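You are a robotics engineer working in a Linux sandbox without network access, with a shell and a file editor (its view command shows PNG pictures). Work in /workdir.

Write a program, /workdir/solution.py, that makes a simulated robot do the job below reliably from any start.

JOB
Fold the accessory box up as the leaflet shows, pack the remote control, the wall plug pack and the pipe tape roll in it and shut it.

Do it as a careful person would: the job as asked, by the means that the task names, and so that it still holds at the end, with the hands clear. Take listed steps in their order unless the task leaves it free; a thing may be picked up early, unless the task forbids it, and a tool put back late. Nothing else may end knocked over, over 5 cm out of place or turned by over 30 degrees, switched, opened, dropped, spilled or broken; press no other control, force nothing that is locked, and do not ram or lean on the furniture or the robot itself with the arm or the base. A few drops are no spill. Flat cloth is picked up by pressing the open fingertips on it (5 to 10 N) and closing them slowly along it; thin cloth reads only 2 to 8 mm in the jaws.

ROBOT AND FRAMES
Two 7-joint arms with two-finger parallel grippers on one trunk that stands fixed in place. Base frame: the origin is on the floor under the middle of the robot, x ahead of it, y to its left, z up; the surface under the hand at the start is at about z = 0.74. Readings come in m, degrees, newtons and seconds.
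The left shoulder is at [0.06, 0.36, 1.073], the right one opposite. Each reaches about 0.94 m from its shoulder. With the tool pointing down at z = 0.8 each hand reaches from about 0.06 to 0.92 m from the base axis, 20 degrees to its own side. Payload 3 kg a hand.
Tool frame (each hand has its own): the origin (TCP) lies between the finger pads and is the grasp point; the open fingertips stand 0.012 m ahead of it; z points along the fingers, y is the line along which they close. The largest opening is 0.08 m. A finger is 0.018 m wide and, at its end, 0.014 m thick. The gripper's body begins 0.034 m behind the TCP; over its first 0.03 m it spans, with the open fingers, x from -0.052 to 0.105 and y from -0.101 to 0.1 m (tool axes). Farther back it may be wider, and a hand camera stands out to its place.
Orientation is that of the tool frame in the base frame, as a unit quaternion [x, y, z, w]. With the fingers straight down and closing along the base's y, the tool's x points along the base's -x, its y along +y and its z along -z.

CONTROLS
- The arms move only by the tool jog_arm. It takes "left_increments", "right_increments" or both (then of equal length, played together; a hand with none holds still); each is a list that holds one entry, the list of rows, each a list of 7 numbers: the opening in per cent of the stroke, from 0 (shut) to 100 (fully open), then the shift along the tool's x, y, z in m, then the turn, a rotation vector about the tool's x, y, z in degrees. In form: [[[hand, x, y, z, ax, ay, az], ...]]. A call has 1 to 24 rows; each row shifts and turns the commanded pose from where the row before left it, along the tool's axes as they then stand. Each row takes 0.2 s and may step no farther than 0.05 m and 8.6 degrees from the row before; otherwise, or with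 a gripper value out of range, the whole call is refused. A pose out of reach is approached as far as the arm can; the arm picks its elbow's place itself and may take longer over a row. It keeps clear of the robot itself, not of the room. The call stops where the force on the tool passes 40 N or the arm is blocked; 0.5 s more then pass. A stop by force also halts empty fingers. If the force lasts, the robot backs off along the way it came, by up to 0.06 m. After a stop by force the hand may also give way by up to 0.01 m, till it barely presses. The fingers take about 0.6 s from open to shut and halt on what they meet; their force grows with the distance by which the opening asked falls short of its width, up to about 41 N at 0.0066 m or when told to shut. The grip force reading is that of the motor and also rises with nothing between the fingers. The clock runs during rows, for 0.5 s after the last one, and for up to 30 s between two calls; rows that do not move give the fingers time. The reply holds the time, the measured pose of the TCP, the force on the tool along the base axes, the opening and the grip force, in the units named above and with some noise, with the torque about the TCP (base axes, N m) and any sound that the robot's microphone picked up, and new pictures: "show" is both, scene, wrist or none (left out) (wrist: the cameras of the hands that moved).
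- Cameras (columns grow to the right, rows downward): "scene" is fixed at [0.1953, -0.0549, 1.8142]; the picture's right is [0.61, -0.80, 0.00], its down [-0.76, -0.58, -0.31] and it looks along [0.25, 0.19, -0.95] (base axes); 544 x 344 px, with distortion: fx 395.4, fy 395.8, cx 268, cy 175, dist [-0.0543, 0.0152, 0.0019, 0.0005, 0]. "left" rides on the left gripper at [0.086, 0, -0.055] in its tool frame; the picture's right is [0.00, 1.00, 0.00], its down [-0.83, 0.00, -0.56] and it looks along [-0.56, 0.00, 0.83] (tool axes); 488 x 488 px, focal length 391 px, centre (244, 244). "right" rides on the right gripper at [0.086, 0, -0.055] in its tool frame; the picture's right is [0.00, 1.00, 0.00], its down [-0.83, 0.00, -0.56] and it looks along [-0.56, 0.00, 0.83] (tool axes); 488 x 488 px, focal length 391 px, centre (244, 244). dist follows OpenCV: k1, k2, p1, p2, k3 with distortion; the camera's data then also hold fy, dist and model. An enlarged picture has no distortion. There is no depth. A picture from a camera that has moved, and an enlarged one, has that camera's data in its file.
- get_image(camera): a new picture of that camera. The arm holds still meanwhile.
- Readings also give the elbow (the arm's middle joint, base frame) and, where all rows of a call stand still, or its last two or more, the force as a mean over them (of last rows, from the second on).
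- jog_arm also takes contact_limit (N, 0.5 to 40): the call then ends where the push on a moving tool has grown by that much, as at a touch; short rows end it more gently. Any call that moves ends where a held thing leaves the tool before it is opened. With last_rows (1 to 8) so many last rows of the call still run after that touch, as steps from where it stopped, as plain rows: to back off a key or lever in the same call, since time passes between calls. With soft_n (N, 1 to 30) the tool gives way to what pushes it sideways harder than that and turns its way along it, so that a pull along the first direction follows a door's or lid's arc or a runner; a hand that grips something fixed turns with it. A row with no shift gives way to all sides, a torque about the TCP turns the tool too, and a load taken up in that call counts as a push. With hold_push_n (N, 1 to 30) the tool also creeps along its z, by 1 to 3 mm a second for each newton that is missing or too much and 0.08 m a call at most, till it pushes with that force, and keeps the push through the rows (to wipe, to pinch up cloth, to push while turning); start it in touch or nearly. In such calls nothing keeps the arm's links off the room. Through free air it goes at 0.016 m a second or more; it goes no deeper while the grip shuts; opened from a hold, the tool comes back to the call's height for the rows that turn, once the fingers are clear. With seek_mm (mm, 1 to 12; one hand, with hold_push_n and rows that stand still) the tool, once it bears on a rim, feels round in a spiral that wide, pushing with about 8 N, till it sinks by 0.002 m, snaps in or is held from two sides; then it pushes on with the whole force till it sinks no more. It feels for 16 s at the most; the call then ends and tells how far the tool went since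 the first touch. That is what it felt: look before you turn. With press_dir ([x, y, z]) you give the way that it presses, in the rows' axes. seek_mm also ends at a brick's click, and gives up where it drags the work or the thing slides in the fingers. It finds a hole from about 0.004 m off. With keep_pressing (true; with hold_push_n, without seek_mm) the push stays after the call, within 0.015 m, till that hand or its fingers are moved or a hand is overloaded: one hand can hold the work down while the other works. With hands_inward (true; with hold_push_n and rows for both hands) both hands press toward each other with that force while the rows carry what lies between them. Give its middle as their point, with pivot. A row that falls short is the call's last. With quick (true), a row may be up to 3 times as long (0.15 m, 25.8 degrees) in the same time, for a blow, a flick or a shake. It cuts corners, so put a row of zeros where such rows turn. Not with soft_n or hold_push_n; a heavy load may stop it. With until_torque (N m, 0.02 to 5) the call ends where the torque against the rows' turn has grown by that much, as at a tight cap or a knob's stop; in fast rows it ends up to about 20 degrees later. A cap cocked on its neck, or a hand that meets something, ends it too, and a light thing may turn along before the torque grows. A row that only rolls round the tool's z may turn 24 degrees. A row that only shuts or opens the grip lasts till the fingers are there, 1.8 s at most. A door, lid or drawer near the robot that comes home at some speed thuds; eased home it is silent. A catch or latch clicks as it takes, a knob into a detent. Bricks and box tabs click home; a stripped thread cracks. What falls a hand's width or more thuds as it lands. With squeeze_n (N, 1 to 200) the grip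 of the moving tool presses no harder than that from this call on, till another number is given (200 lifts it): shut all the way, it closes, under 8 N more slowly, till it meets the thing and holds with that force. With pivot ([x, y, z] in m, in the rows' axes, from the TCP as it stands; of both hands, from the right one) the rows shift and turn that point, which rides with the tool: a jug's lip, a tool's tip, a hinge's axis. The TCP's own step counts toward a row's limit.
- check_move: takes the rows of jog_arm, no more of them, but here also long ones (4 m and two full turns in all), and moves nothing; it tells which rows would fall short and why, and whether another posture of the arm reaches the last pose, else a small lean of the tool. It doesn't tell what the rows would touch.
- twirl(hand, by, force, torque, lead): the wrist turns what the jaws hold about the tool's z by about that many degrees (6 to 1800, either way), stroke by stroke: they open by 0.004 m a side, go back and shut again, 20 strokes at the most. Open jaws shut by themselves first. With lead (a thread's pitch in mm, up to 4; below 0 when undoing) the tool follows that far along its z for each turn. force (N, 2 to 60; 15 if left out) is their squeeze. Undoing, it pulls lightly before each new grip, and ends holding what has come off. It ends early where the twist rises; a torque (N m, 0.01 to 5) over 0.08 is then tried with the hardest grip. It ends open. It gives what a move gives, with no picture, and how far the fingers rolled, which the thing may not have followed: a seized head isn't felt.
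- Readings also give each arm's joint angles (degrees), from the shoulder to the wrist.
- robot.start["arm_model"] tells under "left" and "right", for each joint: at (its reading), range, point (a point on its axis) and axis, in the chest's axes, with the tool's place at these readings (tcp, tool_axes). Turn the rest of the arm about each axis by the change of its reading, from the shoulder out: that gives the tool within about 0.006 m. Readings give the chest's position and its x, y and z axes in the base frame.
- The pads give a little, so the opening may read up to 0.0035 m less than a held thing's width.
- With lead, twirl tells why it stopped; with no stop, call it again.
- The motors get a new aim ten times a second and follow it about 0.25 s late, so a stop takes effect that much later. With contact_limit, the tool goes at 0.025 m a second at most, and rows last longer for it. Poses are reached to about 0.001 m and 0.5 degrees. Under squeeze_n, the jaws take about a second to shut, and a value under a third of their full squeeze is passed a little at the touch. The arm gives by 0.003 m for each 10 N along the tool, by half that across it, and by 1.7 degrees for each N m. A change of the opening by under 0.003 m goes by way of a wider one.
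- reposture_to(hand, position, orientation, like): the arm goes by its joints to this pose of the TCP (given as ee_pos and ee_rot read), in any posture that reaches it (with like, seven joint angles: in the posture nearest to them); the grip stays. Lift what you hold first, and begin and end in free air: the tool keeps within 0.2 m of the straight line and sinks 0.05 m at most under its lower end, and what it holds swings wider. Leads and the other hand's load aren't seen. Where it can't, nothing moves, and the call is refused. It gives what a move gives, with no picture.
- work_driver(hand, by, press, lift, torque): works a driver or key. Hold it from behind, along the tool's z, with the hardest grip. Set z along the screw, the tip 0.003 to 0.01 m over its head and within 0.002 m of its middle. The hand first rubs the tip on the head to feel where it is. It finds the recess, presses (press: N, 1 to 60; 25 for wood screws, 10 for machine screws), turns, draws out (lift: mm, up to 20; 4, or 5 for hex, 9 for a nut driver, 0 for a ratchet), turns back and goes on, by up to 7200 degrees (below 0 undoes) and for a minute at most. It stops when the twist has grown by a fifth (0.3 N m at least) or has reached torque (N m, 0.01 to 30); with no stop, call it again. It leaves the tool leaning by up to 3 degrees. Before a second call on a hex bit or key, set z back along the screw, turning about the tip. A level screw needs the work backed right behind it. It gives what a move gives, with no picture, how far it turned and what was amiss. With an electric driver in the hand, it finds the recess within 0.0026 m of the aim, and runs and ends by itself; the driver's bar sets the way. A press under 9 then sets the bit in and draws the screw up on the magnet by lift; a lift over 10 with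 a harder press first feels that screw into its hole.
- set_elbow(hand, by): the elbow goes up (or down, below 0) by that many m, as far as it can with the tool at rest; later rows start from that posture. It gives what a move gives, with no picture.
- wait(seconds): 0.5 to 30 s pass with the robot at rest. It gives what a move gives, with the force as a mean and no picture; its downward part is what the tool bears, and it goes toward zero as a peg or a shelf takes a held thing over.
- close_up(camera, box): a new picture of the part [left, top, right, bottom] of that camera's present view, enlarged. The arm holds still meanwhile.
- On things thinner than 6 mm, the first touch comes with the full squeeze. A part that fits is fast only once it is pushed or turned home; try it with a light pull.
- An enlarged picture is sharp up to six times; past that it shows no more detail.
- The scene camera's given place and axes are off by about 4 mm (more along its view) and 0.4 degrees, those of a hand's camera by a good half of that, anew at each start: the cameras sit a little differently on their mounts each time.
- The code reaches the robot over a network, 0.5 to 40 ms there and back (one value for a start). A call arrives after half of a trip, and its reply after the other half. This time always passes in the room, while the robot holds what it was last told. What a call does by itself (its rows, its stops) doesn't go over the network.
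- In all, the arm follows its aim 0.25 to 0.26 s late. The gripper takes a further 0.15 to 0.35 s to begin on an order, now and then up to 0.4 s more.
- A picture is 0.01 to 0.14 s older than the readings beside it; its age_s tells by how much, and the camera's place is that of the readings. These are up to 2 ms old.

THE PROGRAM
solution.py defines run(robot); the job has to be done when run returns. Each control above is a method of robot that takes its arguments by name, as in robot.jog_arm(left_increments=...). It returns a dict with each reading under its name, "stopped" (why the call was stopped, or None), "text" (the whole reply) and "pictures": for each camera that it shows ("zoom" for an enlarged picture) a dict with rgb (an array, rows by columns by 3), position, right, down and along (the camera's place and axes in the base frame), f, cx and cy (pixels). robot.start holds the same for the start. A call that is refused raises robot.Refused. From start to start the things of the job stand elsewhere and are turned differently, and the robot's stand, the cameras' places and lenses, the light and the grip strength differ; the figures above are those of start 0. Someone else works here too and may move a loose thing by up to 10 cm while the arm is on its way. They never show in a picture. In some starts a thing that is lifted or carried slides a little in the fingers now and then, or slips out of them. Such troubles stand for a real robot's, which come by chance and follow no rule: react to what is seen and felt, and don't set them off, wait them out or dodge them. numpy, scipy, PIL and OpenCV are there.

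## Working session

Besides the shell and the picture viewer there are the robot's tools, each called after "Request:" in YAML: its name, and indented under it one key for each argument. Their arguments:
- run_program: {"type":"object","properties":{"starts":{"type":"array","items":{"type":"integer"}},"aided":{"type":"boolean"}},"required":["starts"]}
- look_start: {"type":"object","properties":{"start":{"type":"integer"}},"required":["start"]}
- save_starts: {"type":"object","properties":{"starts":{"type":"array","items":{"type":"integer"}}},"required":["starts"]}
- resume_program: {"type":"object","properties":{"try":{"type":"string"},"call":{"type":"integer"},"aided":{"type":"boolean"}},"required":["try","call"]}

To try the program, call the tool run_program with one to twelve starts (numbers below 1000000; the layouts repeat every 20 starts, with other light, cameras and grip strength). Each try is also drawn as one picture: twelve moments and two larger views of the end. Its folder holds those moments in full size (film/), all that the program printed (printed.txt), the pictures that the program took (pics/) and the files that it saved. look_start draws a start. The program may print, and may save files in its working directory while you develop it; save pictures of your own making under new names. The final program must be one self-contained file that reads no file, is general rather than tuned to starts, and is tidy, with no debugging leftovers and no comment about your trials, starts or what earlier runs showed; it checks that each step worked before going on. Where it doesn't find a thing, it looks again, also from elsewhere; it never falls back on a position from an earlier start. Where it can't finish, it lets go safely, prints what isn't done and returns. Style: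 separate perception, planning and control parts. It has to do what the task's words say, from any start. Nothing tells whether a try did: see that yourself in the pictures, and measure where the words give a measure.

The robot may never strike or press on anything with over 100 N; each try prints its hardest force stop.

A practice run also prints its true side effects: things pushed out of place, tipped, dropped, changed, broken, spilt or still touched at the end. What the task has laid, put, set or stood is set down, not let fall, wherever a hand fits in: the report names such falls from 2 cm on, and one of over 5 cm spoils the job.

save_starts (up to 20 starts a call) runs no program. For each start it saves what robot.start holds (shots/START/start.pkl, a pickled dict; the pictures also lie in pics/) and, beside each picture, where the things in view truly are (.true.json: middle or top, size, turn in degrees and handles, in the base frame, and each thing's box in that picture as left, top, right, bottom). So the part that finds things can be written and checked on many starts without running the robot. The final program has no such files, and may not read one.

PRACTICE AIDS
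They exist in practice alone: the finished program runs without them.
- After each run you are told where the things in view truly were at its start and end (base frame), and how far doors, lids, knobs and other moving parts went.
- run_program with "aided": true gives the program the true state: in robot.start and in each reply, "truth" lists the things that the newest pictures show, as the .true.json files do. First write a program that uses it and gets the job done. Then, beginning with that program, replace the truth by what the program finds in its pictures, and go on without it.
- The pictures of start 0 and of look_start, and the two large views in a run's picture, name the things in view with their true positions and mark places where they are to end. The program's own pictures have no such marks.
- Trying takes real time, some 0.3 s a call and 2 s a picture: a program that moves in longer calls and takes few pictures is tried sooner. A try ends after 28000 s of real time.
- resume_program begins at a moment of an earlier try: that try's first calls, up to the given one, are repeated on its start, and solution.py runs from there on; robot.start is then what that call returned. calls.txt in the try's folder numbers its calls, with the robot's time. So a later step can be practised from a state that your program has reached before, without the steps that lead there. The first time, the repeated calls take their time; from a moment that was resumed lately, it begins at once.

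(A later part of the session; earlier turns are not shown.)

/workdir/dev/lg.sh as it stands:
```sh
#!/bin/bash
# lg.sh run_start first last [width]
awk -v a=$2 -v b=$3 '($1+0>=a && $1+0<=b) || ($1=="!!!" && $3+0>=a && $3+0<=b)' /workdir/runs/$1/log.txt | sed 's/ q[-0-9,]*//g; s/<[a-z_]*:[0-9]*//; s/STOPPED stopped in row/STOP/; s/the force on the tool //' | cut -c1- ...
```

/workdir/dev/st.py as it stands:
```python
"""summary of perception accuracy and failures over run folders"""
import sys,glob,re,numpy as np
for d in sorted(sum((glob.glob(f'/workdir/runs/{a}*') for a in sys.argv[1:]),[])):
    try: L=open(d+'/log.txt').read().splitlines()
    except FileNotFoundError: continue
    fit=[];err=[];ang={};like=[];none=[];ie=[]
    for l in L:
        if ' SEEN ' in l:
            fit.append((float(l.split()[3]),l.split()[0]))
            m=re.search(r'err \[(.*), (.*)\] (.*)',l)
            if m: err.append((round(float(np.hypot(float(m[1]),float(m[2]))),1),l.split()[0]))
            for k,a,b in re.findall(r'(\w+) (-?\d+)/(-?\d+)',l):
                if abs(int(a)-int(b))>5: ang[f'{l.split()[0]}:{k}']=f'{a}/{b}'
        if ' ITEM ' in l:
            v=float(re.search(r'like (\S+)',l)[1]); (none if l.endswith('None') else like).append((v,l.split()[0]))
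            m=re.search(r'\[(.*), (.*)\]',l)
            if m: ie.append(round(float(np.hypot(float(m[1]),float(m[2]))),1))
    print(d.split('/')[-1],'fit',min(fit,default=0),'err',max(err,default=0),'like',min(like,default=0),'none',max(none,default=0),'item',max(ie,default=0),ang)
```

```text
truly, parts that move: accessory box left lid wing turns from 90 (shut) to 0 (open) degrees: 0 at the start, -0.9 to 172 on the way, 97.4 at the end; accessory box tuck flap turns from 90 (shut) to 0 (open) degrees: -0 at the start, -1 to 107 on the way, 84.4 at the end; accessory box lid turns from 90 (shut) to 0 (open) degrees: -0 at the start, -90.4 to 94.6 on the way, 94.6 at the end; accessory box left back ear turns from 90 (shut) to 0 (open) degrees: 0 at the start, 0 to 158.2 on the way, 89.5 at the end; accessory box back wall turns from 90 (shut) to 0 (open) degrees: -0 at the start, -0 to 139.7 on the way, 87.6 at the end; accessory box right lid wing turns from 90 (shut) to 0 (open) degrees: 0 at the start, 0 to 172 on the way, 95.5 at the end; accessory box right inner wall turns from 90 (shut) to 0 (open) degrees: 0 at the start, 0 to 106 on the way, 96.8 at the end; accessory box left outer wall turns from 90 (shut) to 0 (open) degrees: 0 at the start, -0.1 to 90.5 on the way, 89.6 at the end
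The box is folded, packed and shut.

start 28: the program ran to its end; ended at 721 s after 347 calls; force stops 0; side effects: none; picture: runs/043_start28/film.png
truly, at the start (base frame, m): accessory box middle [0.419, -0.009, 0.741], turned -77.0 degrees; remote control middle [0.556, 0.234, 0.749], turned 84.0 degrees; accessory box inside top [0.423, -0.009, 0.743], turned -77.0 degrees; wall plug pack middle [0.329, -0.374, 0.751], turned 11.0 degrees; pipe tape roll middle [0.525, -0.327, 0.752], turned -32.0 degrees; accessory box right inner wall middle [0.467, -0.208, 0.741], turned to 0.0 degrees (shut 90.0, open 0.0); accessory box left lid wing middle [0.573, 0.146, 0.741], turned to 0.0 degrees (shut 90.0, open 0.0); accessory box right wall top middle [0.459, -0.175, 0.741], turned to 0.0 degrees (shut 90.0, open 0.0); accessory box left back ear middle [0.479, 0.136, 0.741], turned to 0.0 degrees (shut 90.0, open 0.0); accessory box lid middle [0.599, 0.033, 0.741], turned to -0.0 degrees (shut 90.0, open 0.0); accessory box right outer wall middle [0.451, -0.141, 0.741], turned to 0.0 degrees (shut 90.0, open 0.0); accessory box back wall middle [0.51, 0.012, 0.741], turned to -0.0 degrees (shut 90.0, open 0.0); accessory box tuck flap middle [0.684, 0.054, 0.741], turned to -0.0 degrees (shut 90.0, open 0.0); accessory box right back ear middle [0.538, -0.112, 0.741], turned to 0.0 degrees (shut 90.0, open 0.0); accessory box right front ear middle [0.36, -0.155, 0.741], turned to -0.0 degrees (shut 90.0, open 0.0); accessory box left outer wall middle [0.388, 0.122, 0.741], turned to 0.0 degrees (shut 90.0, open 0.0)
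truly, at the end (base frame, m): accessory box left wall top middle [0.46, 0.103, 0.805], turned to 79.0 degrees (shut 90.0, open 0.0); accessory box right wall top middle [0.471, -0.097, 0.805], turned to 81.8 degrees (shut 90.0, open 0.0); accessory box left outer wall middle [0.46, 0.106, 0.773], turned to 89.6 degrees (shut 90.0, open 0.0); accessory box left lid wing middle [0.465, 0.092, 0.779], turned to 97.3 degrees (shut 90.0, open 0.0); accessory box left inner wall middle [0.46, 0.099, 0.775], turned to 100.2 degrees (shut 90.0, open 0.0); accessory box right outer wall middle [0.471, -0.1, 0.773], turned to 89.6 degrees (shut 90.0, open 0.0); accessory box right lid wing middle [0.475, -0.086, 0.779], turned to 97.1 degrees (shut 90.0, open 0.0); accessory box right inner wall middle [0.47, -0.093, 0.774], turned to 97.5 degrees (shut 90.0, open 0.0); accessory box right front ear middle [0.433, -0.099, 0.775], turned to 89.9 degrees (shut 90.0, open 0.0); accessory box left front ear middle [0.422, 0.101, 0.775], turned to 89.6 degrees (shut 90.0, open 0.0); accessory box lid middle [0.47, 0.003, 0.802], turned to 94.9 degrees (shut 90.0, open 0.0); accessory box back wall middle [0.528, 0.007, 0.773], turned to 87.2 degrees (shut 90.0, open 0.0); accessory box tuck flap middle [0.408, 0.0, 0.772], turned to 84.1 degrees (shut 90.0, open 0.0); accessory box front wall middle [0.4, 0.0, 0.773], turned to 83.7 degrees (shut 90.0, open 0.0)
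truly, parts that move: accessory box right inner wall turns from 90 (shut) to 0 (open) degrees: 0 at the start, 0 to 108.8 on the way, 97.5 at the end; accessory box left lid wing turns from 90 (shut) to 0 (open) degrees: 0 at the start, -0.6 to 172 on the way, 97.3 at the end; accessory box right wall top turns from 90 (shut) to 0 (open) degrees: 0 at the start, 0 to 81.8 on the way, 81.8 at the end; accessory box left back ear turns from 90 (shut) to 0 (open) degrees: 0 at the start, 0 to 156.9 on the way, 89.5 at the end; accessory box lid turns from 90 (shut) to 0 (open) degrees: -0 at the start, -90.3 to 95 on the way, 94.9 at the end; accessory box right outer wall turns from 90 (shut) to 0 (open) degrees: 0 at the start, -2.8 to 90.5 on the way, 89.6 at the end; accessory box back wall turns from 90 (shut) to 0 (open) degrees: -0 at the start, -0 to 139.6 on the way, 87.2 at the end; accessory box tuck flap turns from 90 (shut) to 0 (open) degrees: -0 at the start, -1.9 to 111.9 on the way, 84.1 at the end
The box is folded, packed and shut.

start 32: the program ran to its end; ended at 787 s after 359 calls; force stops 0; side effects: none; picture: runs/043_start32/film.png
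truly, at the start (base frame, m): accessory box middle [0.34, 0.083, 0.741], turned -68.0 degrees; remote control middle [0.408, 0.48, 0.749], turned -4.0 degrees; accessory box inside top [0.344, 0.084, 0.743], turned -68.0 degrees; wall plug pack middle [0.531, -0.218, 0.751], turned 147.0 degrees; pipe tape roll middle [0.439, -0.414, 0.752], turned -169.0 degrees; accessory box left lid wing middle [0.469, 0.258, 0.741], turned to 0.0 degrees (shut 90.0, open 0.0); accessory box left back ear middle [0.378, 0.235, 0.741], turned to 0.0 degrees (shut 90.0, open 0.0); accessory box right inner wall middle [0.416, -0.107, 0.741], turned to 0.0 degrees (shut 90.0, open 0.0); accessory box lid middle [0.511, 0.151, 0.741], turned to -0.0 degrees (shut 90.0, open 0.0); accessory box back wall middle [0.426, 0.117, 0.741], turned to -0.0 degrees (shut 90.0, open 0.0); leaflet middle [0.792, 0.06, 0.873], turned -87.0 degrees; accessory box tuck flap middle [0.593, 0.183, 0.741], turned to -0.0 degrees (shut 90.0, open 0.0); accessory box left outer wall middle [0.29, 0.208, 0.741], turned to 0.0 degrees (shut 90.0, open 0.0); accessory box left wall top middle [0.277, 0.24, 0.741], turned to 0.0 degrees (shut 90.0, open 0.0); accessory box right wall top middle [0.403, -0.075, 0.741], turned to 0.0 degrees (shut 90.0, open 0.0); accessory box right back ear middle [0.472, -0.002, 0.741], turned to 0.0 degrees (shut 90.0, open 0.0)
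truly, at the end (base frame, m): accessory box left wall top middle [0.439, 0.104, 0.805], turned to 81.6 degrees (shut 90.0, open 0.0); accessory box right wall top middle [0.454, -0.096, 0.805], turned to 80.5 degrees (shut 90.0, open 0.0); accessory box left outer wall middle [0.439, 0.107, 0.773], turned to 89.6 degrees (shut 90.0, open 0.0); accessory box left lid wing middle [0.444, 0.093, 0.779], turned to 97.0 degrees (shut 90.0, open 0.0); accessory box left inner wall middle [0.44, 0.1, 0.774], turned to 97.7 degrees (shut 90.0, open 0.0); accessory box right outer wall middle [0.454, -0.099, 0.773], turned to 89.6 degrees (shut 90.0, open 0.0); accessory box right lid wing middle [0.457, -0.085, 0.779], turned to 95.9 degrees (shut 90.0, open 0.0); accessory box right inner wall middle [0.454, -0.092, 0.775], turned to 98.7 degrees (shut 90.0, open 0.0); accessory box right front ear middle [0.417, -0.099, 0.775], turned to 89.7 degrees (shut 90.0, open 0.0); accessory box left front ear middle [0.402, 0.101, 0.775], turned to 89.8 degrees (shut 90.0, open 0.0); accessory box lid middle [0.45, 0.004, 0.802], turned to 94.1 degrees (shut 90.0, open 0.0); accessory box back wall middle [0.509, 0.008, 0.773], turned to 88.1 degrees (shut 90.0, open 0.0); accessory box tuck flap middle [0.39, 0.0, 0.772], turned to 85.1 degrees (shut 90.0, open 0.0); accessory box front wall middle [0.382, -0.001, 0.773], turned to 83.7 degrees (shut 90.0, open 0.0); leaflet middle [0.792, 0.06, 0.873], turned -87.0 degrees
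truly, parts that move: accessory box left lid wing turns from 90 (shut) to 0 (open) degrees: 0 at the start, 0 to 172 on the way, 97 at the end; accessory box left back ear turns from 90 (shut) to 0 (open) degrees: 0 at the start, 0 to 159.2 on the way, 89.5 at the end; accessory box right inner wall turns from 90 (shut) to 0 (open) degrees: 0 at the start, 0 to 109.4 on the way, 98.7 at the end; accessory box lid turns from 90 (shut) to 0 (open) degrees: -0 at the start, -91.2 to 94.1 on the way, 94.1 at the end; accessory box back wall turns from 90 (shut) to 0 (open) degrees: -0 at the start, -0 to 139.8 on the way, 88.1 at the end; accessory box tuck flap turns from 90 (shut) to 0 (open) degrees: -0 at the start, -1.6 to 110.8 on the way, 85.1 at the end; accessory box left outer wall turns from 90 (shut) to 0 (open) degrees: 0 at the start, 0 to 90.5 on the way, 89.6 at the end; accessory box left wall top turns from 90 (shut) to 0 (open) degrees: 0 at the start, 0 to 98.9 on the way, 81.6 at the end
The box is folded, packed and shut.

start 33: the program ran to its end; ended at 275 s after 121 calls; force stops 6, the hardest at 41 N; side effects: none; picture: runs/043_start33/film.png
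truly, at the start (base frame, m): accessory box middle [0.491, -0.05, 0.741], turned -106.0 degrees; remote control middle [0.487, 0.395, 0.749], turned 20.0 degrees; accessory box inside top [0.495, -0.051, 0.743], turned -106.0 degrees; wall plug pack middle [0.726, -0.297, 0.751], turned 158.0 degrees; pipe tape roll middle [0.549, -0.344, 0.752], turned 45.0 degrees; accessory box left inner wall middle [0.546, 0.147, 0.741], turned to 0.0 degrees (shut 90.0, open 0.0); accessory box left wall top middle [0.536, 0.114, 0.741], turned to 0.0 degrees (shut 90.0, open 0.0); accessory box left back ear middle [0.613, 0.048, 0.741], turned to 0.0 degrees (shut 90.0, open 0.0); accessory box left outer wall middle [0.527, 0.08, 0.741], turned to 0.0 degrees (shut 90.0, open 0.0); accessory box left lid wing middle [0.7, 0.011, 0.741], turned to 0.0 degrees (shut 90.0, open 0.0); leaflet middle [0.904, 0.069, 0.873], turned -91.0 degrees; accessory box left front ear middle [0.437, 0.098, 0.741], turned to -0.0 degrees (shut 90.0, open 0.0); accessory box right lid wing middle [0.638, -0.211, 0.741], turned to 0.0 degrees (shut 90.0, open 0.0); accessory box right back ear middle [0.545, -0.197, 0.741], turned to 0.0 degrees (shut 90.0, open 0.0); accessory box right inner wall middle [0.436, -0.246, 0.741], turned to 0.0 degrees (shut 90.0, open 0.0); accessory box right wall top middle [0.445, -0.213, 0.741], turned to 0.0 degrees (shut 90.0, open 0.0)
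truly, at the end (base frame, m): accessory box middle [0.481, -0.004, 0.741], turned -93.0 degrees; remote control middle [0.487, 0.395, 0.749], turned 20.0 degrees; accessory box inside top [0.485, -0.004, 0.743], turned -93.0 degrees; wall plug pack middle [0.669, -0.439, 0.751], turned 158.0 degrees; pipe tape roll middle [0.549, -0.344, 0.752], turned 45.0 degrees; accessory box right lid wing middle [0.567, -0.125, 0.861], turned to 1.2 degrees (shut 90.0, open 0.0); accessory box left lid wing middle [0.58, 0.106, 0.861], turned to 0.4 degrees (shut 90.0, open 0.0); accessory box tuck flap middle [0.59, -0.01, 0.946], turned to 0.3 degrees (shut 90.0, open 0.0); accessory box lid middle [0.574, -0.009, 0.86], turned to 7.7 degrees (shut 90.0, open 0.0); accessory box right back ear middle [0.545, -0.135, 0.77], turned to 0.1 degrees (shut 90.0, open 0.0); accessory box right inner wall middle [0.469, -0.208, 0.742], turned to 0.0 degrees (shut 90.0, open 0.0); accessory box left inner wall middle [0.492, 0.2, 0.742], turned to -0.0 degrees (shut 90.0, open 0.0); accessory box left back ear middle [0.559, 0.119, 0.77], turned to 0.2 degrees (shut 90.0, open 0.0); accessory box right wall top middle [0.471, -0.174, 0.741], turned to 0.0 degrees (shut 90.0, open 0.0); accessory box left wall top middle [0.49, 0.165, 0.742], turned to -0.0 degrees (shut 90.0, open 0.0); accessory box left front ear middle [0.4, 0.128, 0.757], turned to -0.0 degrees (shut 90.0, open 0.0)
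truly, parts that move: accessory box left inner wall turns from 90 (shut) to 0 (open) degrees: 0 at the start, 0 to 0 on the way, -0 at the end; accessory box left wall top turns from 90 (shut) to 0 (open) degrees: 0 at the start, 0 to 0 on the way, -0 at the end; accessory box left back ear turns from 90 (shut) to 0 (open) degrees: 0 at the start, -3.6 to 0.7 on the way, 0.2 at the end; accessory box left outer wall turns from 90 (shut) to 0 (open) degrees: 0 at the start, -2.6 to 0.6 on the way, 0 at the end; accessory box left lid wing turns from 90 (shut) to 0 (open) degrees: 0 at the start, 0 to 0.5 on the way, 0.4 at the end; accessory box left front ear turns from 90 (shut) to 0 (open) degrees: -0 at the start, -0 to -0 on the way, -0 at the end; accessory box right lid wing turns from 90 (shut) to 0 (open) degrees: 0 at the start, 0 to 1.4 on the way, 1.2 at the end; accessory box right back ear turns from 90 (shut) to 0 (open) degrees: 0 at the start, 0 to 1.2 on the way, 0.1 at the end
!!! FAIL 89 ['swing_base_over', 'go'] stopped in row 9 (left hand): the force on the tool passed its limit at 40 N (the readings are from 
Gave up folding the back wall: stopped in row 5 (left hand): the force on the tool passed its limit at 41 N (the readings are from after the stop); the commanded pose is now the measured one. Not done: folding the back wall, folding in the first two ears, folding in the other two ears, locking the first side wall, locking the other side wall, folding the first lid wing, folding the other lid wing, folding the tuck flap, packing the remote control, packing the wall plug pack, packing the pipe tape roll, bringing the lid forward, shutting the lid.

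start 34: the program ran to its end; ended at 866 s after 399 calls; force stops 1, the hardest at 40 N; side effects: none; picture: runs/043_start34/film.png
truly, at the start (base frame, m): accessory box middle [0.451, -0.011, 0.741], turned -89.0 degrees; remote control middle [0.662, 0.21, 0.749], turned -15.0 degrees; accessory box inside top [0.455, -0.011, 0.743], turned -89.0 degrees; wall plug pack middle [0.474, -0.368, 0.751], turned 123.0 degrees; pipe tape roll middle [0.598, -0.326, 0.752], turned 29.0 degrees; accessory box left lid wing middle [0.635, 0.106, 0.741], turned to 0.0 degrees (shut 90.0, open 0.0); accessory box left back ear middle [0.541, 0.117, 0.741], turned to 0.0 degrees (shut 90.0, open 0.0); accessory box lid middle [0.635, -0.009, 0.741], turned to -0.0 degrees (shut 90.0, open 0.0); accessory box tuck flap middle [0.723, -0.009, 0.741], turned to -0.0 degrees (shut 90.0, open 0.0); accessory box back wall middle [0.544, -0.01, 0.741], turned to -0.0 degrees (shut 90.0, open 0.0); accessory box left outer wall middle [0.449, 0.124, 0.741], turned to 0.0 degrees (shut 90.0, open 0.0); accessory box left wall top middle [0.449, 0.159, 0.741], turned to 0.0 degrees (shut 90.0, open 0.0); accessory box left inner wall middle [0.449, 0.193, 0.741], turned to 0.0 degrees (shut 90.0, open 0.0); leaflet middle [0.903, 0.001, 0.873], turned -89.0 degrees; accessory box right inner wall middle [0.452, -0.215, 0.741], turned to 0.0 degrees (shut 90.0, open 0.0); accessory box right wall top middle [0.452, -0.181, 0.741], turned to 0.0 degrees (shut 90.0, open 0.0)
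truly, at the end (base frame, m): accessory box left wall top middle [0.46, 0.102, 0.805], turned to 80.7 degrees (shut 90.0, open 0.0); accessory box right wall top middle [0.474, -0.098, 0.805], turned to 81.1 degrees (shut 90.0, open 0.0); accessory box left outer wall middle [0.46, 0.105, 0.773], turned to 89.6 degrees (shut 90.0, open 0.0); accessory box left lid wing middle [0.465, 0.091, 0.779], turned to 97.5 degrees (shut 90.0, open 0.0); accessory box right outer wall middle [0.474, -0.101, 0.773], turned to 89.6 degrees (shut 90.0, open 0.0); accessory box left inner wall middle [0.46, 0.098, 0.775], turned to 98.5 degrees (shut 90.0, open 0.0); accessory box right lid wing middle [0.478, -0.087, 0.779], turned to 96.2 degrees (shut 90.0, open 0.0); accessory box right front ear middle [0.436, -0.101, 0.775], turned to 89.9 degrees (shut 90.0, open 0.0); accessory box right inner wall middle [0.474, -0.094, 0.775], turned to 98.2 degrees (shut 90.0, open 0.0); accessory box left front ear middle [0.422, 0.099, 0.775], turned to 89.8 degrees (shut 90.0, open 0.0); accessory box lid middle [0.471, 0.002, 0.802], turned to 94.8 degrees (shut 90.0, open 0.0); accessory box back wall middle [0.53, 0.006, 0.773], turned to 87.4 degrees (shut 90.0, open 0.0); accessory box tuck flap middle [0.41, -0.002, 0.772], turned to 84.2 degrees (shut 90.0, open 0.0); accessory box front wall middle [0.402, -0.003, 0.773], turned to 83.6 degrees (shut 90.0, open 0.0)
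truly, parts that move: accessory box left lid wing turns from 90 (shut) to 0 (open) degrees: 0 at the start, -1.4 to 172 on the way, 97.5 at the end; accessory box left back ear turns from 90 (shut) to 0 (open) degrees: 0 at the start, 0 to 158.1 on the way, 89.5 at the end; accessory box lid turns from 90 (shut) to 0 (open) degrees: -0 at the start, -90.9 to 94.9 on the way, 94.8 at the end; accessory box tuck flap turns from 90 (shut) to 0 (open) degrees: -0 at the start, -1.1 to 108 on the way, 84.2 at the end; accessory box back wall turns from 90 (shut) to 0 (open) degrees: -0 at the start, -0 to 139.6 on the way, 87.4 at the end; accessory box left outer wall turns from 90 (shut) to 0 (open) degrees: 0 at the start, -0.4 to 90.5 on the way, 89.6 at the end; accessory box left wall top turns from 90 (shut) to 0 (open) degrees: 0 at the start, 0 to 97.4 on the way, 80.7 at the end; accessory box left inner wall turns from 90 (shut) to 0 (open) degrees: 0 at the start, 0 to 110.1 on the way, 98.5 at the end
!!! FAIL 41 ['raise_front_wall', 'pry_front_wall'] stopped in row 5 (left hand): the force on the tool passed its limit at 40 N (the readings are from 
The box is folded, packed and shut.

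start 35: the program ran to its end; ended at 735 s after 340 calls; force stops 4, the hardest at 45 N; side effects: none; picture: runs/043_start35/film.png
truly, at the start (base frame, m): accessory box middle [0.419, -0.085, 0.741], turned -82.0 degrees; remote control middle [0.452, 0.399, 0.749], turned 161.0 degrees; accessory box inside top [0.423, -0.084, 0.743], turned -82.0 degrees; wall plug pack middle [0.516, -0.469, 0.751], turned -43.0 degrees; pipe tape roll middle [0.592, -0.316, 0.752], turned -72.0 degrees; accessory box left back ear middle [0.491, 0.055, 0.741], turned to 0.0 degrees (shut 90.0, open 0.0); accessory box left outer wall middle [0.399, 0.049, 0.741], turned to 0.0 degrees (shut 90.0, open 0.0); accessory box left wall top middle [0.394, 0.083, 0.741], turned to 0.0 degrees (shut 90.0, open 0.0); accessory box left inner wall middle [0.389, 0.117, 0.741], turned to 0.0 degrees (shut 90.0, open 0.0); accessory box left lid wing middle [0.586, 0.056, 0.741], turned to 0.0 degrees (shut 90.0, open 0.0); accessory box right inner wall middle [0.448, -0.287, 0.741], turned to 0.0 degrees (shut 90.0, open 0.0); accessory box right wall top middle [0.443, -0.253, 0.741], turned to 0.0 degrees (shut 90.0, open 0.0); accessory box back wall middle [0.511, -0.071, 0.741], turned to -0.0 degrees (shut 90.0, open 0.0); accessory box right outer wall middle [0.438, -0.218, 0.741], turned to 0.0 degrees (shut 90.0, open 0.0); accessory box right front ear middle [0.346, -0.224, 0.741], turned to -0.0 degrees (shut 90.0, open 0.0); accessory box left front ear middle [0.31, 0.028, 0.741], turned to -0.0 degrees (shut 90.0, open 0.0)
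truly, at the end (base frame, m): accessory box left wall top middle [0.456, 0.105, 0.805], turned to 82.2 degrees (shut 90.0, open 0.0); accessory box right wall top middle [0.471, -0.095, 0.805], turned to 80.5 degrees (shut 90.0, open 0.0); accessory box left lid wing middle [0.461, 0.095, 0.779], turned to 95.9 degrees (shut 90.0, open 0.0); accessory box left outer wall middle [0.455, 0.109, 0.773], turned to 89.6 degrees (shut 90.0, open 0.0); accessory box left inner wall middle [0.456, 0.102, 0.774], turned to 97.1 degrees (shut 90.0, open 0.0); accessory box right outer wall middle [0.471, -0.098, 0.773], turned to 89.6 degrees (shut 90.0, open 0.0); accessory box right lid wing middle [0.475, -0.083, 0.779], turned to 97.5 degrees (shut 90.0, open 0.0); accessory box right front ear middle [0.434, -0.097, 0.775], turned to 89.5 degrees (shut 90.0, open 0.0); accessory box right inner wall middle [0.471, -0.091, 0.775], turned to 98.8 degrees (shut 90.0, open 0.0); accessory box left front ear middle [0.418, 0.102, 0.775], turned to 89.7 degrees (shut 90.0, open 0.0); accessory box lid middle [0.468, 0.006, 0.802], turned to 95.0 degrees (shut 90.0, open 0.0); accessory box back wall middle [0.526, 0.01, 0.773], turned to 87.2 degrees (shut 90.0, open 0.0); accessory box tuck flap middle [0.407, 0.001, 0.772], turned to 84.0 degrees (shut 90.0, open 0.0); accessory box front wall middle [0.399, 0.0, 0.773], turned to 83.7 degrees (shut 90.0, open 0.0)
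truly, parts that move: accessory box left back ear turns from 90 (shut) to 0 (open) degrees: 0 at the start, -3.7 to 160.2 on the way, 89.5 at the end; accessory box left outer wall turns from 90 (shut) to 0 (open) degrees: 0 at the start, -2.7 to 90.5 on the way, 89.6 at the end; accessory box left wall top turns from 90 (shut) to 0 (open) degrees: 0 at the start, 0 to 98.3 on the way, 82.2 at the end; accessory box left inner wall turns from 90 (shut) to 0 (open) degrees: 0 at the start, 0 to 109.2 on the way, 97.1 at the end; accessory box left lid wing turns from 90 (shut) to 0 (open) degrees: 0 at the start, 0 to 172 on the way, 95.9 at the end; accessory box right inner wall turns from 90 (shut) to 0 (open) degrees: 0 at the start, 0 to 110.1 on the way, 98.8 at the end; accessory box right wall top turns from 90 (shut) to 0 (open) degrees: 0 at the start, 0 to 98.2 on the way, 80.5 at the end; accessory box back wall turns from 90 (shut) to 0 (open) degrees: -0 at the start, -0 to 139.7 on the way, 87.2 at the end
!!! FAIL 71 ['swing_base_over', 'go'] stopped in row 9 (left hand): the force on the tool passed its limit at 40 N (the readings are from 
The box is folded, packed and shut.

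start 37: the program ran to its end; ended at 753 s after 364 calls; force stops 0; side effects: none; picture: runs/043_start37/film.png
truly, at the start (base frame, m): accessory box middle [0.43, -0.092, 0.741], turned -74.0 degrees; remote control middle [0.34, 0.291, 0.749], turned 178.0 degrees; accessory box inside top [0.433, -0.091, 0.743], turned -74.0 degrees; wall plug pack middle [0.362, -0.438, 0.751], turned 10.0 degrees; pipe tape roll middle [0.412, -0.34, 0.752], turned 91.0 degrees; leaflet middle [0.849, -0.033, 0.873], turned -91.0 degrees; accessory box tuck flap middle [0.691, -0.017, 0.741], turned to -0.0 degrees (shut 90.0, open 0.0); accessory box right inner wall middle [0.486, -0.288, 0.741], turned to 0.0 degrees (shut 90.0, open 0.0); accessory box lid middle [0.607, -0.041, 0.741], turned to -0.0 degrees (shut 90.0, open 0.0); accessory box right wall top middle [0.477, -0.255, 0.741], turned to 0.0 degrees (shut 90.0, open 0.0); accessory box left lid wing middle [0.576, 0.07, 0.741], turned to 0.0 degrees (shut 90.0, open 0.0); accessory box right outer wall middle [0.467, -0.222, 0.741], turned to 0.0 degrees (shut 90.0, open 0.0); accessory box right front ear middle [0.377, -0.24, 0.741], turned to -0.0 degrees (shut 90.0, open 0.0); accessory box right lid wing middle [0.64, -0.152, 0.741], turned to 0.0 degrees (shut 90.0, open 0.0); accessory box back wall middle [0.519, -0.066, 0.741], turned to -0.0 degrees (shut 90.0, open 0.0); accessory box right back ear middle [0.553, -0.189, 0.741], turned to 0.0 degrees (shut 90.0, open 0.0)
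truly, at the end (base frame, m): accessory box left wall top middle [0.46, 0.107, 0.805], turned to 81.2 degrees (shut 90.0, open 0.0); accessory box right wall top middle [0.47, -0.094, 0.805], turned to 81.2 degrees (shut 90.0, open 0.0); accessory box left outer wall middle [0.46, 0.11, 0.773], turned to 89.6 degrees (shut 90.0, open 0.0); accessory box left lid wing middle [0.465, 0.096, 0.779], turned to 97.2 degrees (shut 90.0, open 0.0); accessory box left inner wall middle [0.46, 0.103, 0.775], turned to 98.1 degrees (shut 90.0, open 0.0); accessory box right outer wall middle [0.47, -0.097, 0.773], turned to 89.6 degrees (shut 90.0, open 0.0); accessory box left front ear middle [0.423, 0.105, 0.775], turned to 89.7 degrees (shut 90.0, open 0.0); accessory box right lid wing middle [0.474, -0.082, 0.779], turned to 96.8 degrees (shut 90.0, open 0.0); accessory box right inner wall middle [0.47, -0.09, 0.775], turned to 98.1 degrees (shut 90.0, open 0.0); accessory box right front ear middle [0.433, -0.095, 0.775], turned to 89.7 degrees (shut 90.0, open 0.0); accessory box lid middle [0.469, 0.007, 0.802], turned to 94.3 degrees (shut 90.0, open 0.0); accessory box back wall middle [0.528, 0.01, 0.773], turned to 87.9 degrees (shut 90.0, open 0.0); accessory box tuck flap middle [0.408, 0.004, 0.772], turned to 84.8 degrees (shut 90.0, open 0.0); accessory box front wall middle [0.4, 0.003, 0.773], turned to 83.7 degrees (shut 90.0, open 0.0)
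truly, parts that move: accessory box tuck flap turns from 90 (shut) to 0 (open) degrees: -0 at the start, -1.1 to 110.7 on the way, 84.8 at the end; accessory box right inner wall turns from 90 (shut) to 0 (open) degrees: 0 at the start, 0 to 108.7 on the way, 98.1 at the end; accessory box lid turns from 90 (shut) to 0 (open) degrees: -0 at the start, -90.9 to 94.3 on the way, 94.3 at the end; accessory box right wall top turns from 90 (shut) to 0 (open) degrees: 0 at the start, 0 to 81.2 on the way, 81.2 at the end; accessory box left lid wing turns from 90 (shut) to 0 (open) degrees: 0 at the start, -1.1 to 172 on the way, 97.2 at the end; accessory box right outer wall turns from 90 (shut) to 0 (open) degrees: 0 at the start, -2.6 to 90.5 on the way, 89.6 at the end; accessory box right front ear turns from 90 (shut) to 0 (open) degrees: -0 at the start, -0 to 165.3 on the way, 89.7 at the end; accessory box right lid wing turns from 90 (shut) to 0 (open) degrees: 0 at the start, 0 to 172 on the way, 96.8 at the end
The box is folded, packed and shut.

start 38: the program ran to its end; ended at 768 s after 371 calls; force stops 0; side effects: none; picture: runs/043_start38/film.png
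truly, at the start (base frame, m): accessory box middle [0.469, -0.015, 0.741], turned -98.0 degrees; remote control middle [0.497, 0.345, 0.749], turned 107.0 degrees; accessory box inside top [0.473, -0.016, 0.743], turned -98.0 degrees; wall plug pack middle [0.572, -0.291, 0.751], turned -22.0 degrees; pipe tape roll middle [0.721, -0.224, 0.752], turned -123.0 degrees; accessory box right inner wall middle [0.441, -0.217, 0.741], turned to 0.0 degrees (shut 90.0, open 0.0); accessory box right wall top middle [0.445, -0.183, 0.741], turned to 0.0 degrees (shut 90.0, open 0.0); accessory box right back ear middle [0.542, -0.154, 0.741], turned to 0.0 degrees (shut 90.0, open 0.0); accessory box left inner wall middle [0.497, 0.187, 0.741], turned to 0.0 degrees (shut 90.0, open 0.0); accessory box right outer wall middle [0.45, -0.149, 0.741], turned to 0.0 degrees (shut 90.0, open 0.0); accessory box left wall top middle [0.492, 0.153, 0.741], turned to 0.0 degrees (shut 90.0, open 0.0); accessory box left back ear middle [0.577, 0.098, 0.741], turned to 0.0 degrees (shut 90.0, open 0.0); accessory box left outer wall middle [0.487, 0.119, 0.741], turned to 0.0 degrees (shut 90.0, open 0.0); accessory box right lid wing middle [0.636, -0.155, 0.741], turned to 0.0 degrees (shut 90.0, open 0.0); accessory box right front ear middle [0.36, -0.129, 0.741], turned to -0.0 degrees (shut 90.0, open 0.0); accessory box left lid wing middle [0.668, 0.074, 0.741], turned to 0.0 degrees (shut 90.0, open 0.0)
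truly, at the end (base frame, m): accessory box middle [0.462, 0.002, 0.741], turned -80.0 degrees; accessory box left wall top middle [0.444, 0.101, 0.805], turned to 80.3 degrees (shut 90.0, open 0.0); accessory box right wall top middle [0.48, -0.096, 0.805], turned to 79.2 degrees (shut 90.0, open 0.0); accessory box right front ear middle [0.444, -0.103, 0.775], turned to 89.8 degrees (shut 90.0, open 0.0); accessory box left lid wing middle [0.45, 0.091, 0.779], turned to 96.6 degrees (shut 90.0, open 0.0); accessory box left outer wall middle [0.444, 0.104, 0.773], turned to 89.6 degrees (shut 90.0, open 0.0); accessory box right outer wall middle [0.481, -0.1, 0.773], turned to 89.6 degrees (shut 90.0, open 0.0); accessory box left inner wall middle [0.445, 0.097, 0.775], turned to 98.9 degrees (shut 90.0, open 0.0); accessory box right lid wing middle [0.482, -0.085, 0.779], turned to 97.3 degrees (shut 90.0, open 0.0); accessory box right inner wall middle [0.48, -0.093, 0.775], turned to 100.1 degrees (shut 90.0, open 0.0); accessory box left front ear middle [0.407, 0.094, 0.775], turned to 89.9 degrees (shut 90.0, open 0.0); accessory box lid middle [0.466, 0.003, 0.802], turned to 94.4 degrees (shut 90.0, open 0.0); accessory box back wall middle [0.524, 0.014, 0.773], turned to 87.8 degrees (shut 90.0, open 0.0); accessory box front wall middle [0.398, -0.01, 0.773], turned to 83.6 degrees (shut 90.0, open 0.0); accessory box tuck flap middle [0.406, -0.008, 0.772], turned to 84.7 degrees (shut 90.0, open 0.0)
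truly, parts that move: accessory box right inner wall turns from 90 (shut) to 0 (open) degrees: 0 at the start, 0 to 110.6 on the way, 100.1 at the end; accessory box right wall top turns from 90 (shut) to 0 (open) degrees: 0 at the start, 0 to 82.9 on the way, 79.2 at the end; accessory box right back ear turns from 90 (shut) to 0 (open) degrees: 0 at the start, 0 to 157.9 on the way, 89.5 at the end; accessory box left inner wall turns from 90 (shut) to 0 (open) degrees: 0 at the start, 0 to 106.1 on the way, 98.9 at the end; accessory box right outer wall turns from 90 (shut) to 0 (open) degrees: 0 at the start, -0.2 to 90.5 on the way, 89.6 at the end; accessory box left wall top turns from 90 (shut) to 0 (open) degrees: 0 at the start, 0 to 80.3 on the way, 80.3 at the end; accessory box left back ear turns from 90 (shut) to 0 (open) degrees: 0 at the start, -1.9 to 159.1 on the way, 89.5 at the end; accessory box left outer wall turns from 90 (shut) to 0 (open) degrees: 0 at the start, -3.4 to 90.5 on the way, 89.6 at the end
!!! FAIL 339 ['shut_lid', 'go'] stopped in row 5 (right hand): the arm was blocked (arm near the robot's body); the commanded pose i
The box is folded, packed and shut.
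```

```bash
cd /workdir/dev; python st.py 043 | cut -c1-200; ./lg.sh 043_start33 76 121 175
```

```text
043_start20 fit (0.89, '314') err (2.6, '213') like (0.82, '291') none (0.43, '304') item 1.7 {'213:rw': '106/98', '359:t': '77/85'}
043_start25 fit (0.86, '24') err (1.9, '325') like (0.84, '10') none (0.42, '305') item 1.6 {}
043_start26 fit (0.92, '116') err (2.0, '305') like (0.82, '254') none (0.4, '267') item 1.8 {'323:t': '76/84'}
043_start28 fit (0.93, '109') err (1.6, '191') like (0.8, '294') none (0.41, '291') item 2.0 {'347:t': '74/84'}
043_start32 fit (0.85, '36') err (2.0, '213') like (0.81, '22') none (0.48, '11') item 1.7 {}
043_start33 fit (0.95, '28') err (1.3, '28') like (0.84, '11') none 0 item 1.2 {}
043_start34 fit (0.93, '135') err (2.2, '240') like (0.84, '328') none (0.46, '57') item 1.6 {'399:l': '89/95'}
043_start35 fit (0.86, '11') err (1.9, '15') like (0.81, '288') none (0.42, '285') item 2.3 {'340:t': '76/84'}
043_start37 fit (0.93, '319') err (2.2, '233') like (0.84, '267') none (0.41, '309') item 1.9 {}
043_start38 fit (0.78, '37') err (2.2, '174') like (0.81, '10') none (0.41, '291') item 1.8 {}
 76 162.6 pin:2 box[0,0,1]y0 | r [113.8,-80.3,8.6] F[-1,0,1] o0.0
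 77 164.3 pin:3 box[0,0,2]y0 fw=89 | r [114.2,-80.4,6.5] F[-5,-2,12] o0.0
 78 165.8 pin:3  | r [114.2,-80.4,6.2] F[-1,0,13] o0.0
 79 167.1 pin:3  | r [114.2,-80.4,6.1] F[-2,0,15] o0.0
 80 172.1 swing_base_over:10 box[73,0,63]y-180t97 bw=97 fw=4 l=1 rbe=1 row=1 rw=1 | l [88.5,70.4,152.5] F[-1,4,12] o2.4 | r [115.2,-80.9,6.3] F[2,1,13] o0.0
 81 173.2 swing_base_over:11 box[73,0,62]y-180t97 l=0 row=0 | l [88.8,70.3,152.4] F[0,3,12] o2.4 | r [113.9,-80.5,8.4] F[0,0,2] o0.0
 82 175.7 swing_base_over:12 box[74,0,62]y-180t97 bw=98 | l [88.8,70.2,152.4] F[0,3,11] o2.4 | r [171.2,-329.9,210.1] F[0,1,0] o0.0
 83 178.6 swing_base_over:13 box[98,-1,52]y-180t126 bw=126 fw=-1 | l [151.9,69.5,125.3] F[2,1,5] o2.4 | r [171.4,-329.7,209.8] F[0,-1,0] o0.0
 84 179.9 swing_base_over:16 box[105,-1,45]y-180t135 bw=135 fw=-10 | l [165.9,69.1,112.5] F[2,0,5] o2.4
 85 181.3 swing_base_over:16 box[112,-1,44]y-180t144 bw=138 fw=-18 lbe=-1 low=-2 l=6 | l [179.4,69.2,103.5] F[4,1,13] o2.4
 86 182.6 swing_base_over:16 box[111,-2,45]y-180t161 bw=140 fw=-35 lbe=-3 low=-3 l=21 | l [186.7,68.8,88.8] F[4,1,9] o2.4
 87 189.1 swing_base_over:18 lbe=-4 low=-2 | l [186.7,68.8,88.6] F[3,0,9] o2.4
 88 194.4 swing_base_over:19 box[-1,-1,51]y0t52 bw=67 fw=37 lbe=0 low=0 l=7 | l [-38.2,69.8,128.8] F[0,0,2] o2.4
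 89 197.0 swing_base_over:19 box[-26,-1,2]y0 fw=88 | l [-88.2,69.9,31.7] F[0,0,2] o2.4 STOP 9 (left hand): passed its limit at 40 N (the readings
!!! FAIL 89 ['swing_base_over', 'go'] stopped in row 9 (left hand): passed its limit at 40 N (the readings are from 
 90 198.0 withdraw:12 fw=89
 91 198.9 withdraw:15  | r [170.9,-329.2,209.7] F[0,-1,0] o0.0
 92 204.2 withdraw:17 box[21,-2,58]y0t65 bw=66 fw=25 | l [-4.3,68.6,143.4] F[0,0,-1] o2.4
 93 209.6 withdraw:17 box[109,-1,61]y-180t104 bw=104 fw=21 low=1 | l [141.5,70.4,145.1] F[7,1,36] o2.8 | r [170.4,-329.3,210.1] F[0,0,0] o0.0
 94 210.5 withdraw:17 box[115,-1,61]y-180t106 bw=106 fw=18 low=0 | l [148.5,70.2,144.0] F[0,0,4] o2.6 | r [171.2,-329.3,209.6] F[1,0,0] o0.0 STOP 2 (left hand): passed its lim
 95 211.4 withdraw:12  | l [148.3,70.2,144.1] F[0,0,5] o2.6 | r [171.3,-328.9,210.3] F[0,0,-1] o0.0
 96 212.3 withdraw:15  | l [148.3,70.2,144.1] F[1,0,4] o2.6
 97 213.7 withdraw:17 box[118,-1,61]y-180t107 fw=16 | l [150.8,70.4,144.2] F[1,-1,6] o2.6 | r [171.7,-329.2,210.2] F[0,0,0] o0.0 STOP 5 (left hand): passed its limit at 40 N (
 98 214.4 withdraw:12 box[118,-1,61]y-180t106 | l [150.5,70.4,144.3] F[1,0,5] o2.6 | r [171.1,-328.9,211.7] F[0,0,0] o0.0
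 99 215.3 withdraw:15  | l [150.6,70.4,144.3] F[1,0,5] o2.6
100 218.7 withdraw:17 box[119,-1,61]y-180t105 bw=105 fw=17 lbe=1 | l [150.2,70.0,144.9] F[1,-3,6] o2.6 STOP 14 (left hand): passed its limit at 40 N (the reading
101 219.4 withdraw:12  | l [149.9,70.0,145.0] F[1,0,5] o2.6 | r [170.7,-328.8,211.8] F[0,1,0] o0.0
102 220.3 withdraw:15  | l [149.9,70.0,145.0] F[1,-1,5] o2.6 | r [171.5,-329.7,211.7] F[0,0,0] o0.0
103 222.8 withdraw:17 box[112,-2,63]y-180t98 bw=98 fw=25 | l [135.1,69.3,147.9] F[0,-1,5] o2.6 | r [171.7,-329.9,211.3] F[0,0,0] o0.0 STOP 10 (left hand): passed its limit at 
104 223.7 withdraw:12 box[112,-2,62]y-180t98 | l [135.0,69.3,148.0] F[0,0,5] o2.6 | r [171.7,-330.3,212.9] F[0,0,0] o0.0
105 224.7 withdraw:15 fw=24 | l [135.0,69.3,148.0] F[0,-1,5] o2.6
106 226.2 withdraw:17 box[122,-2,59]y-180t116 bw=114 fw=8 | l [164.3,69.4,138.5] F[0,0,0] o2.6 | r [172.1,-330.4,212.5] F[0,1,0] o0.0 STOP 5 (left hand): passed its limit at 4
107 227.1 withdraw:12 box[124,-1,59]y-180t114 bw=112 fw=9 | l [164.8,69.9,139.6] F[-1,0,2] o2.6 | r [171.5,-330.3,213.7] F[0,1,0] o0.0
108 228.0 withdraw:15 box[124,-1,60]y-180t114 | r [171.0,-330.6,213.6] F[1,0,0] o0.0
109 233.4 withdraw:17 box[80,0,55]y-180t121 bw=120 fw=-1 lbe=0 low=-1 l=8 | l [125.1,71.1,133.4] F[1,-1,1] o2.6
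110 238.8 withdraw:17 box[90,-1,56]y-179t131 bw=123 fw=-9 lbe=-1 | l [145.4,70.6,127.0] F[0,-1,1] o2.6
111 244.2 withdraw:17 box[103,-2,47]y-180t142 bw=135 fw=-17 lbe=0 | l [168.7,69.7,108.9] F[1,2,3] o2.6
112 249.5 withdraw:17 box[87,-2,55]y-180t124 bw=121 fw=-4 | l [136.0,70.0,131.4] F[1,1,1] o2.6
113 254.8 withdraw:17 box[69,-1,60]y-180t109 bw=109 fw=2 l=7 | l [99.3,70.5,145.1] F[0,-1,2] o2.6
114 260.1 withdraw:17 box[1,-1,51]y0t53 bw=67 fw=36 low=0 | l [-36.3,70.4,129.1] F[0,0,1] o2.6 | r [171.1,-330.6,213.5] F[0,0,0] o0.0
115 264.4 withdraw:17 box[3,-1,2]y1 fw=89 | l [-59.5,69.8,30.4] F[-1,0,1] o2.6
116 266.0 release:3 box[22,-4,9]y-3t6 bw=68 fw=33 | l [-60.2,69.5,29.8] F[0,0,0] o35.2
117 267.5 release:4 box[21,-4,1]y-3 bw=71 fw=30 l=8 rbe=0 | l [-98.9,168.9,130.3] F[0,0,0] o35.2
118 269.2 go_to_lookout:3  | l [10.0,230.5,320.0] F[1,0,0] o35.2 | r [171.1,-330.3,213.5] F[0,0,-1] o0.0
119 270.7 go_to_lookout:5  | l [10.0,230.5,319.8] F[0,0,0] o80.1
120 274.0 go_to_lookout:3  | l [10.6,230.0,319.9] F[0,-1,0] o80.1 | r [9.7,-230.2,320.1] F[0,-1,0] o0.0
121 275.3 go_to_lookout:5  | r [9.8,-230.2,320.2] F[0,0,0] o79.9
```

```bash
cd /workdir/dev; for d in ../runs/04[23]_*; do echo -n "${d#../runs/} "; grep -E "swing_base_over:19" $d/log.txt | tail -1 | sed 's/ q[-0-9,]*//g; s/.*fold_back_wall:[0-9]*//' | cut -c1-110; done; ./lg.sh 043_start35 71 84 150; ./lg.sh 043_start38 334 342 260; grep -h STOPPED ../runs/043_start{25,35}/log.txt | sed 's/ q[-0-9,]*//g' | cut -c1-190
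```

```text
042_start23  box[-25,2,2]y0 fw=89 rbe=0 | l [-86.4,70.6,30.6] F[-1,0,2] o2.6
042_start29  box[-26,1,2]y0 fw=89 | r [-87.5,-69.9,31.3] F[1,0,1] o2.7
042_start31  box[-23,1,2]y0t1 fw=88 | l [-85.3,70.6,30.9] F[-1,-1,2] o2.7
042_start36  box[-25,0,2]y0 fw=89 | l [-87.3,70.9,30.9] F[0,-2,1] o2.8
042_start39  box[-24,-1,2]y0 fw=89 | l [-86.8,69.2,30.4] F[0,1,1] o2.7
042_start44  box[-24,3,3]y0t2 fw=88 | r [-86.6,-68.6,33.1] F[1,-1,2] o2.7
043_start20  box[-24,-1,1]y0 bw=68 fw=89 | r [-85.7,-70.5,34.5] F[-2,-3,18] o2.6
043_start25  box[-24,1,2]y0 bw=68 fw=89 | r [-86.4,-68.8,31.9] F[0,0,1] o2.5 STOPPED stopped in row 9 (right hand): the fo
043_start26  box[-25,-2,2]y0 fw=89 | r [-87.0,-71.3,30.9] F[0,0,1] o2.6
043_start28  box[-24,0,1]y0 fw=89 | r [-85.8,-70.4,30.8] F[0,0,1] o2.5
043_start32  box[-24,1,2]y0t1 bw=68 fw=88 | r [-86.6,-70.4,31.1] F[0,1,2] o2.8
043_start33  box[-26,-1,2]y0 fw=88 | l [-88.2,69.9,31.7] F[0,0,2] o2.4 STOPPED stopped in row 9 (left hand): the force on 
043_start34  box[-25,-1,2]y0 fw=89 | r [-87.8,-70.1,30.1] F[-1,-1,2] o2.9
043_start35  box[-24,0,2]y0 fw=89 | l [-85.6,70.4,31.6] F[-1,1,2] o2.6 STOPPED stopped in row 9 (left hand): the force on 
043_start37  box[-26,0,2]y0 fw=88 | r [-88.0,-70.4,31.1] F[0,0,0] o2.8
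043_start38  box[-25,-1,2]y0 fw=89 | l [-87.0,68.9,30.8] F[0,0,2] o2.7
 71 172.0 swing_base_over:19 box[-24,0,2]y0 fw=89 | l [-85.6,70.4,31.6] F[-1,1,2] o2.6 STOP 9 (left hand): passed its limit at 40 N (the readings
!!! FAIL 71 ['swing_base_over', 'go'] stopped in row 9 (left hand): passed its limit at 40 N (the readings are from 
 72 173.7 withdraw:12 bw=68 | r [170.2,-328.7,209.9] F[0,0,0] o0.2
 73 174.6 withdraw:15 
 74 180.0 withdraw:17 box[20,1,58]y0t66 bw=67 fw=25 | l [-4.5,71.1,144.2] F[0,0,-1] o2.6 | r [169.4,-328.7,210.7] F[0,0,0] o0.2
 75 185.4 withdraw:17 box[109,-1,63]y-180t98 bw=98 fw=23 lbe=1 | l [132.6,70.0,148.6] F[2,-2,5] o2.6 | r [169.5,-328.8,210.2] F[0,1,0] o0.2 STOP 24 (l
 76 186.3 withdraw:12 box[108,-1,63]y-180t97 bw=97 | l [132.1,70.0,148.7] F[0,-1,5] o2.6 | r [169.0,-328.0,211.6] F[-1,0,0] o0.2
 77 187.2 withdraw:15  | l [132.1,70.0,148.7] F[0,0,4] o2.6 | r [167.8,-328.2,211.9] F[0,0,1] o0.2
 78 188.4 withdraw:17 box[112,-1,63]y-180t93 bw=93 fw=27 | l [131.1,70.4,149.6] F[0,1,7] o2.6 | r [167.9,-328.2,212.3] F[0,0,-1] o0.2 STOP 3 (left han
 79 189.1 withdraw:12  | l [131.1,70.4,149.6] F[2,1,7] o2.6 | r [167.8,-328.2,211.9] F[0,0,0] o0.2
 80 190.1 withdraw:15  | l [131.1,70.4,149.6] F[0,2,7] o2.6
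 81 191.3 withdraw:17 box[117,-1,63]y-180t93 fw=29 | l [136.2,70.3,149.0] F[1,2,9] o2.6 STOP 4 (left hand): passed its limit at 45 N (the readings
 82 192.2 withdraw:12  | l [136.0,70.3,149.0] F[0,2,8] o2.6 | r [167.7,-328.3,212.8] F[-1,0,0] o0.2
 83 193.2 withdraw:15  | l [136.0,70.3,149.0] F[0,1,9] o2.6
 84 198.5 withdraw:17 box[68,-2,62]y0t73 bw=72 fw=23 | l [53.4,69.0,150.0] F[0,-1,-1] o2.6
334 693.5 shut_lid:9 box[2,-1,1]y5 l=62 ptr[-18,40,15]y-121 rc[40,4,12]y-178 t=108 wpp[-16,-30,14]y-88 | l [34.8,35.3,79.6] F[3,0,0] o80.3 | r [-51.9,-1.3,96.7] F[-4,-2,3] o0.3
335 694.6 shut_lid:11 box[3,-1,1]y5 l=66 | l [34.7,34.8,74.3] F[3,1,0] o80.3 | r [-54.2,-1.1,88.6] F[-4,-2,2] o0.3
336 695.8 shut_lid:11 box[3,0,1]y5 l=68 ptr[-17,40,15]y-120 rc[41,5,12]y-178 t=105 wpp[-15,-30,14]y-88 | l [34.9,35.8,69.4] F[2,0,2] o80.3 | r [-55.9,-1.5,83.1] F[-3,0,2] o0.3
337 696.9 shut_lid:11 l=72 t=100 | l [34.9,35.3,65.5] F[2,1,0] o80.3 | r [-59.2,-1.7,76.9] F[-3,0,3] o0.3
338 698.2 shut_lid:14 box[2,0,1]y5 fw=88 l=71 ptr[-18,40,15]y-120 rc[40,5,12]y-177 t=97 wpp[-16,-30,14]y-87 | l [34.0,34.8,65.5] F[-1,1,0] o80.2 | r [-82.8,-1.5,86.6] F[0,0,0] o0.3
339 700.4 shut_lid:15 box[1,-1,1]y6 fw=84 l=70 ptr[-20,39,15]y-120 rc[39,4,12]y-177 t=93 wpp[-16,-31,14]y-87 | l [34.0,33.5,66.3] F[0,-3,2] o80.3 | r [-85.1,-143.8,114.0] F[-1,0,1] o0.3 STOP 5 (right hand): the arm was blocked (arm near the robot's body); the 
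!!! FAIL 339 ['shut_lid', 'go'] stopped in row 5 (right hand): the arm was blocked (arm near the robot's body); the commanded pose i
340 701.5 withdraw:12 box[1,0,1]y6 l=69 ptr[-20,40,15]y-119 rc[38,5,12]y-177 t=92 wpp[-17,-31,14]y-87 | l [33.6,33.6,67.4] F[0,0,0] o80.2
341 704.4 withdraw:15 box[-3,0,1]y7 l=35 ptr[-24,39,15]y-118 rc[35,6,12]y-175 t=60 wpp[-19,-31,14]y-85 | l [98.0,37.4,149.7] F[0,0,-1] o79.8
342 705.4 withdraw:12  | r [-85.1,-142.8,114.2] F[-1,-1,0] o0.3
 26  71.9 feel_table:3<raise_front_wall:12  | r [-84.9,-29.5,3.7] F[0,-1,0] o0.0 STOPPED stopped in row 8 (right hand): the force on the tool changed by as much as was asked; the 
 86 196.7 swing_base_over:19<fold_back_wall:3 box[-24,1,2]y0 bw=68 fw=89 | r [-86.4,-68.8,31.9] F[0,0,1] o2.5 STOPPED stopped in row 9 (right hand): the force on the tool passed its limit at
 93 225.5 withdraw:17 box[1,0,2]y0 bw=67 fw=89 | r [-62.1,-69.9,31.3] F[-1,2,1] o2.5 STOPPED stopped in row 20 (right hand): the force on the tool passed its limit at 40 N (the readin
165 408.6 roll_inner_wall:8<fold_side_wall:4 box[1,1,2]y0 bw=85 lbe=89 lfe=89 liw=66 low=88 lwt=86 lw=1 | l [0.5,93.4,28.4] F[0,-1,1] o36.0 | r [-61.3,-69.0,29.6] F[-1,2,1] o2.5 STOPPED stop
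 13  48.9 feel_table:3<raise_front_wall:12 box[2,0,1]y-0 | l [-85.2,30.0,2.7] F[0,-1,0] o0.0 STOPPED stopped in row 9 (left hand): the force on the tool changed by as much as was asked; the 
 71 172.0 swing_base_over:19<fold_back_wall:3 box[-24,0,2]y0 fw=89 | l [-85.6,70.4,31.6] F[-1,1,2] o2.6 STOPPED stopped in row 9 (left hand): the force on the tool passed its limit at 40 N (
 75 185.4 withdraw:17 box[109,-1,63]y-180t98 bw=98 fw=23 lbe=1 | l [132.6,70.0,148.6] F[2,-2,5] o2.6 | r [169.5,-328.8,210.2] F[0,1,0] o0.2 STOPPED stopped in row 24 (left hand): the force o
 78 188.4 withdraw:17 box[112,-1,63]y-180t93 bw=93 fw=27 | l [131.1,70.4,149.6] F[0,1,7] o2.6 | r [167.9,-328.2,212.3] F[0,0,-1] o0.2 STOPPED stopped in row 3 (left hand): the force on the t
 81 191.3 withdraw:17 box[117,-1,63]y-180t93 fw=29 | l [136.2,70.3,149.0] F[1,2,9] o2.6 STOPPED stopped in row 4 (left hand): the force on the tool passed its limit at 45 N (the readings
```

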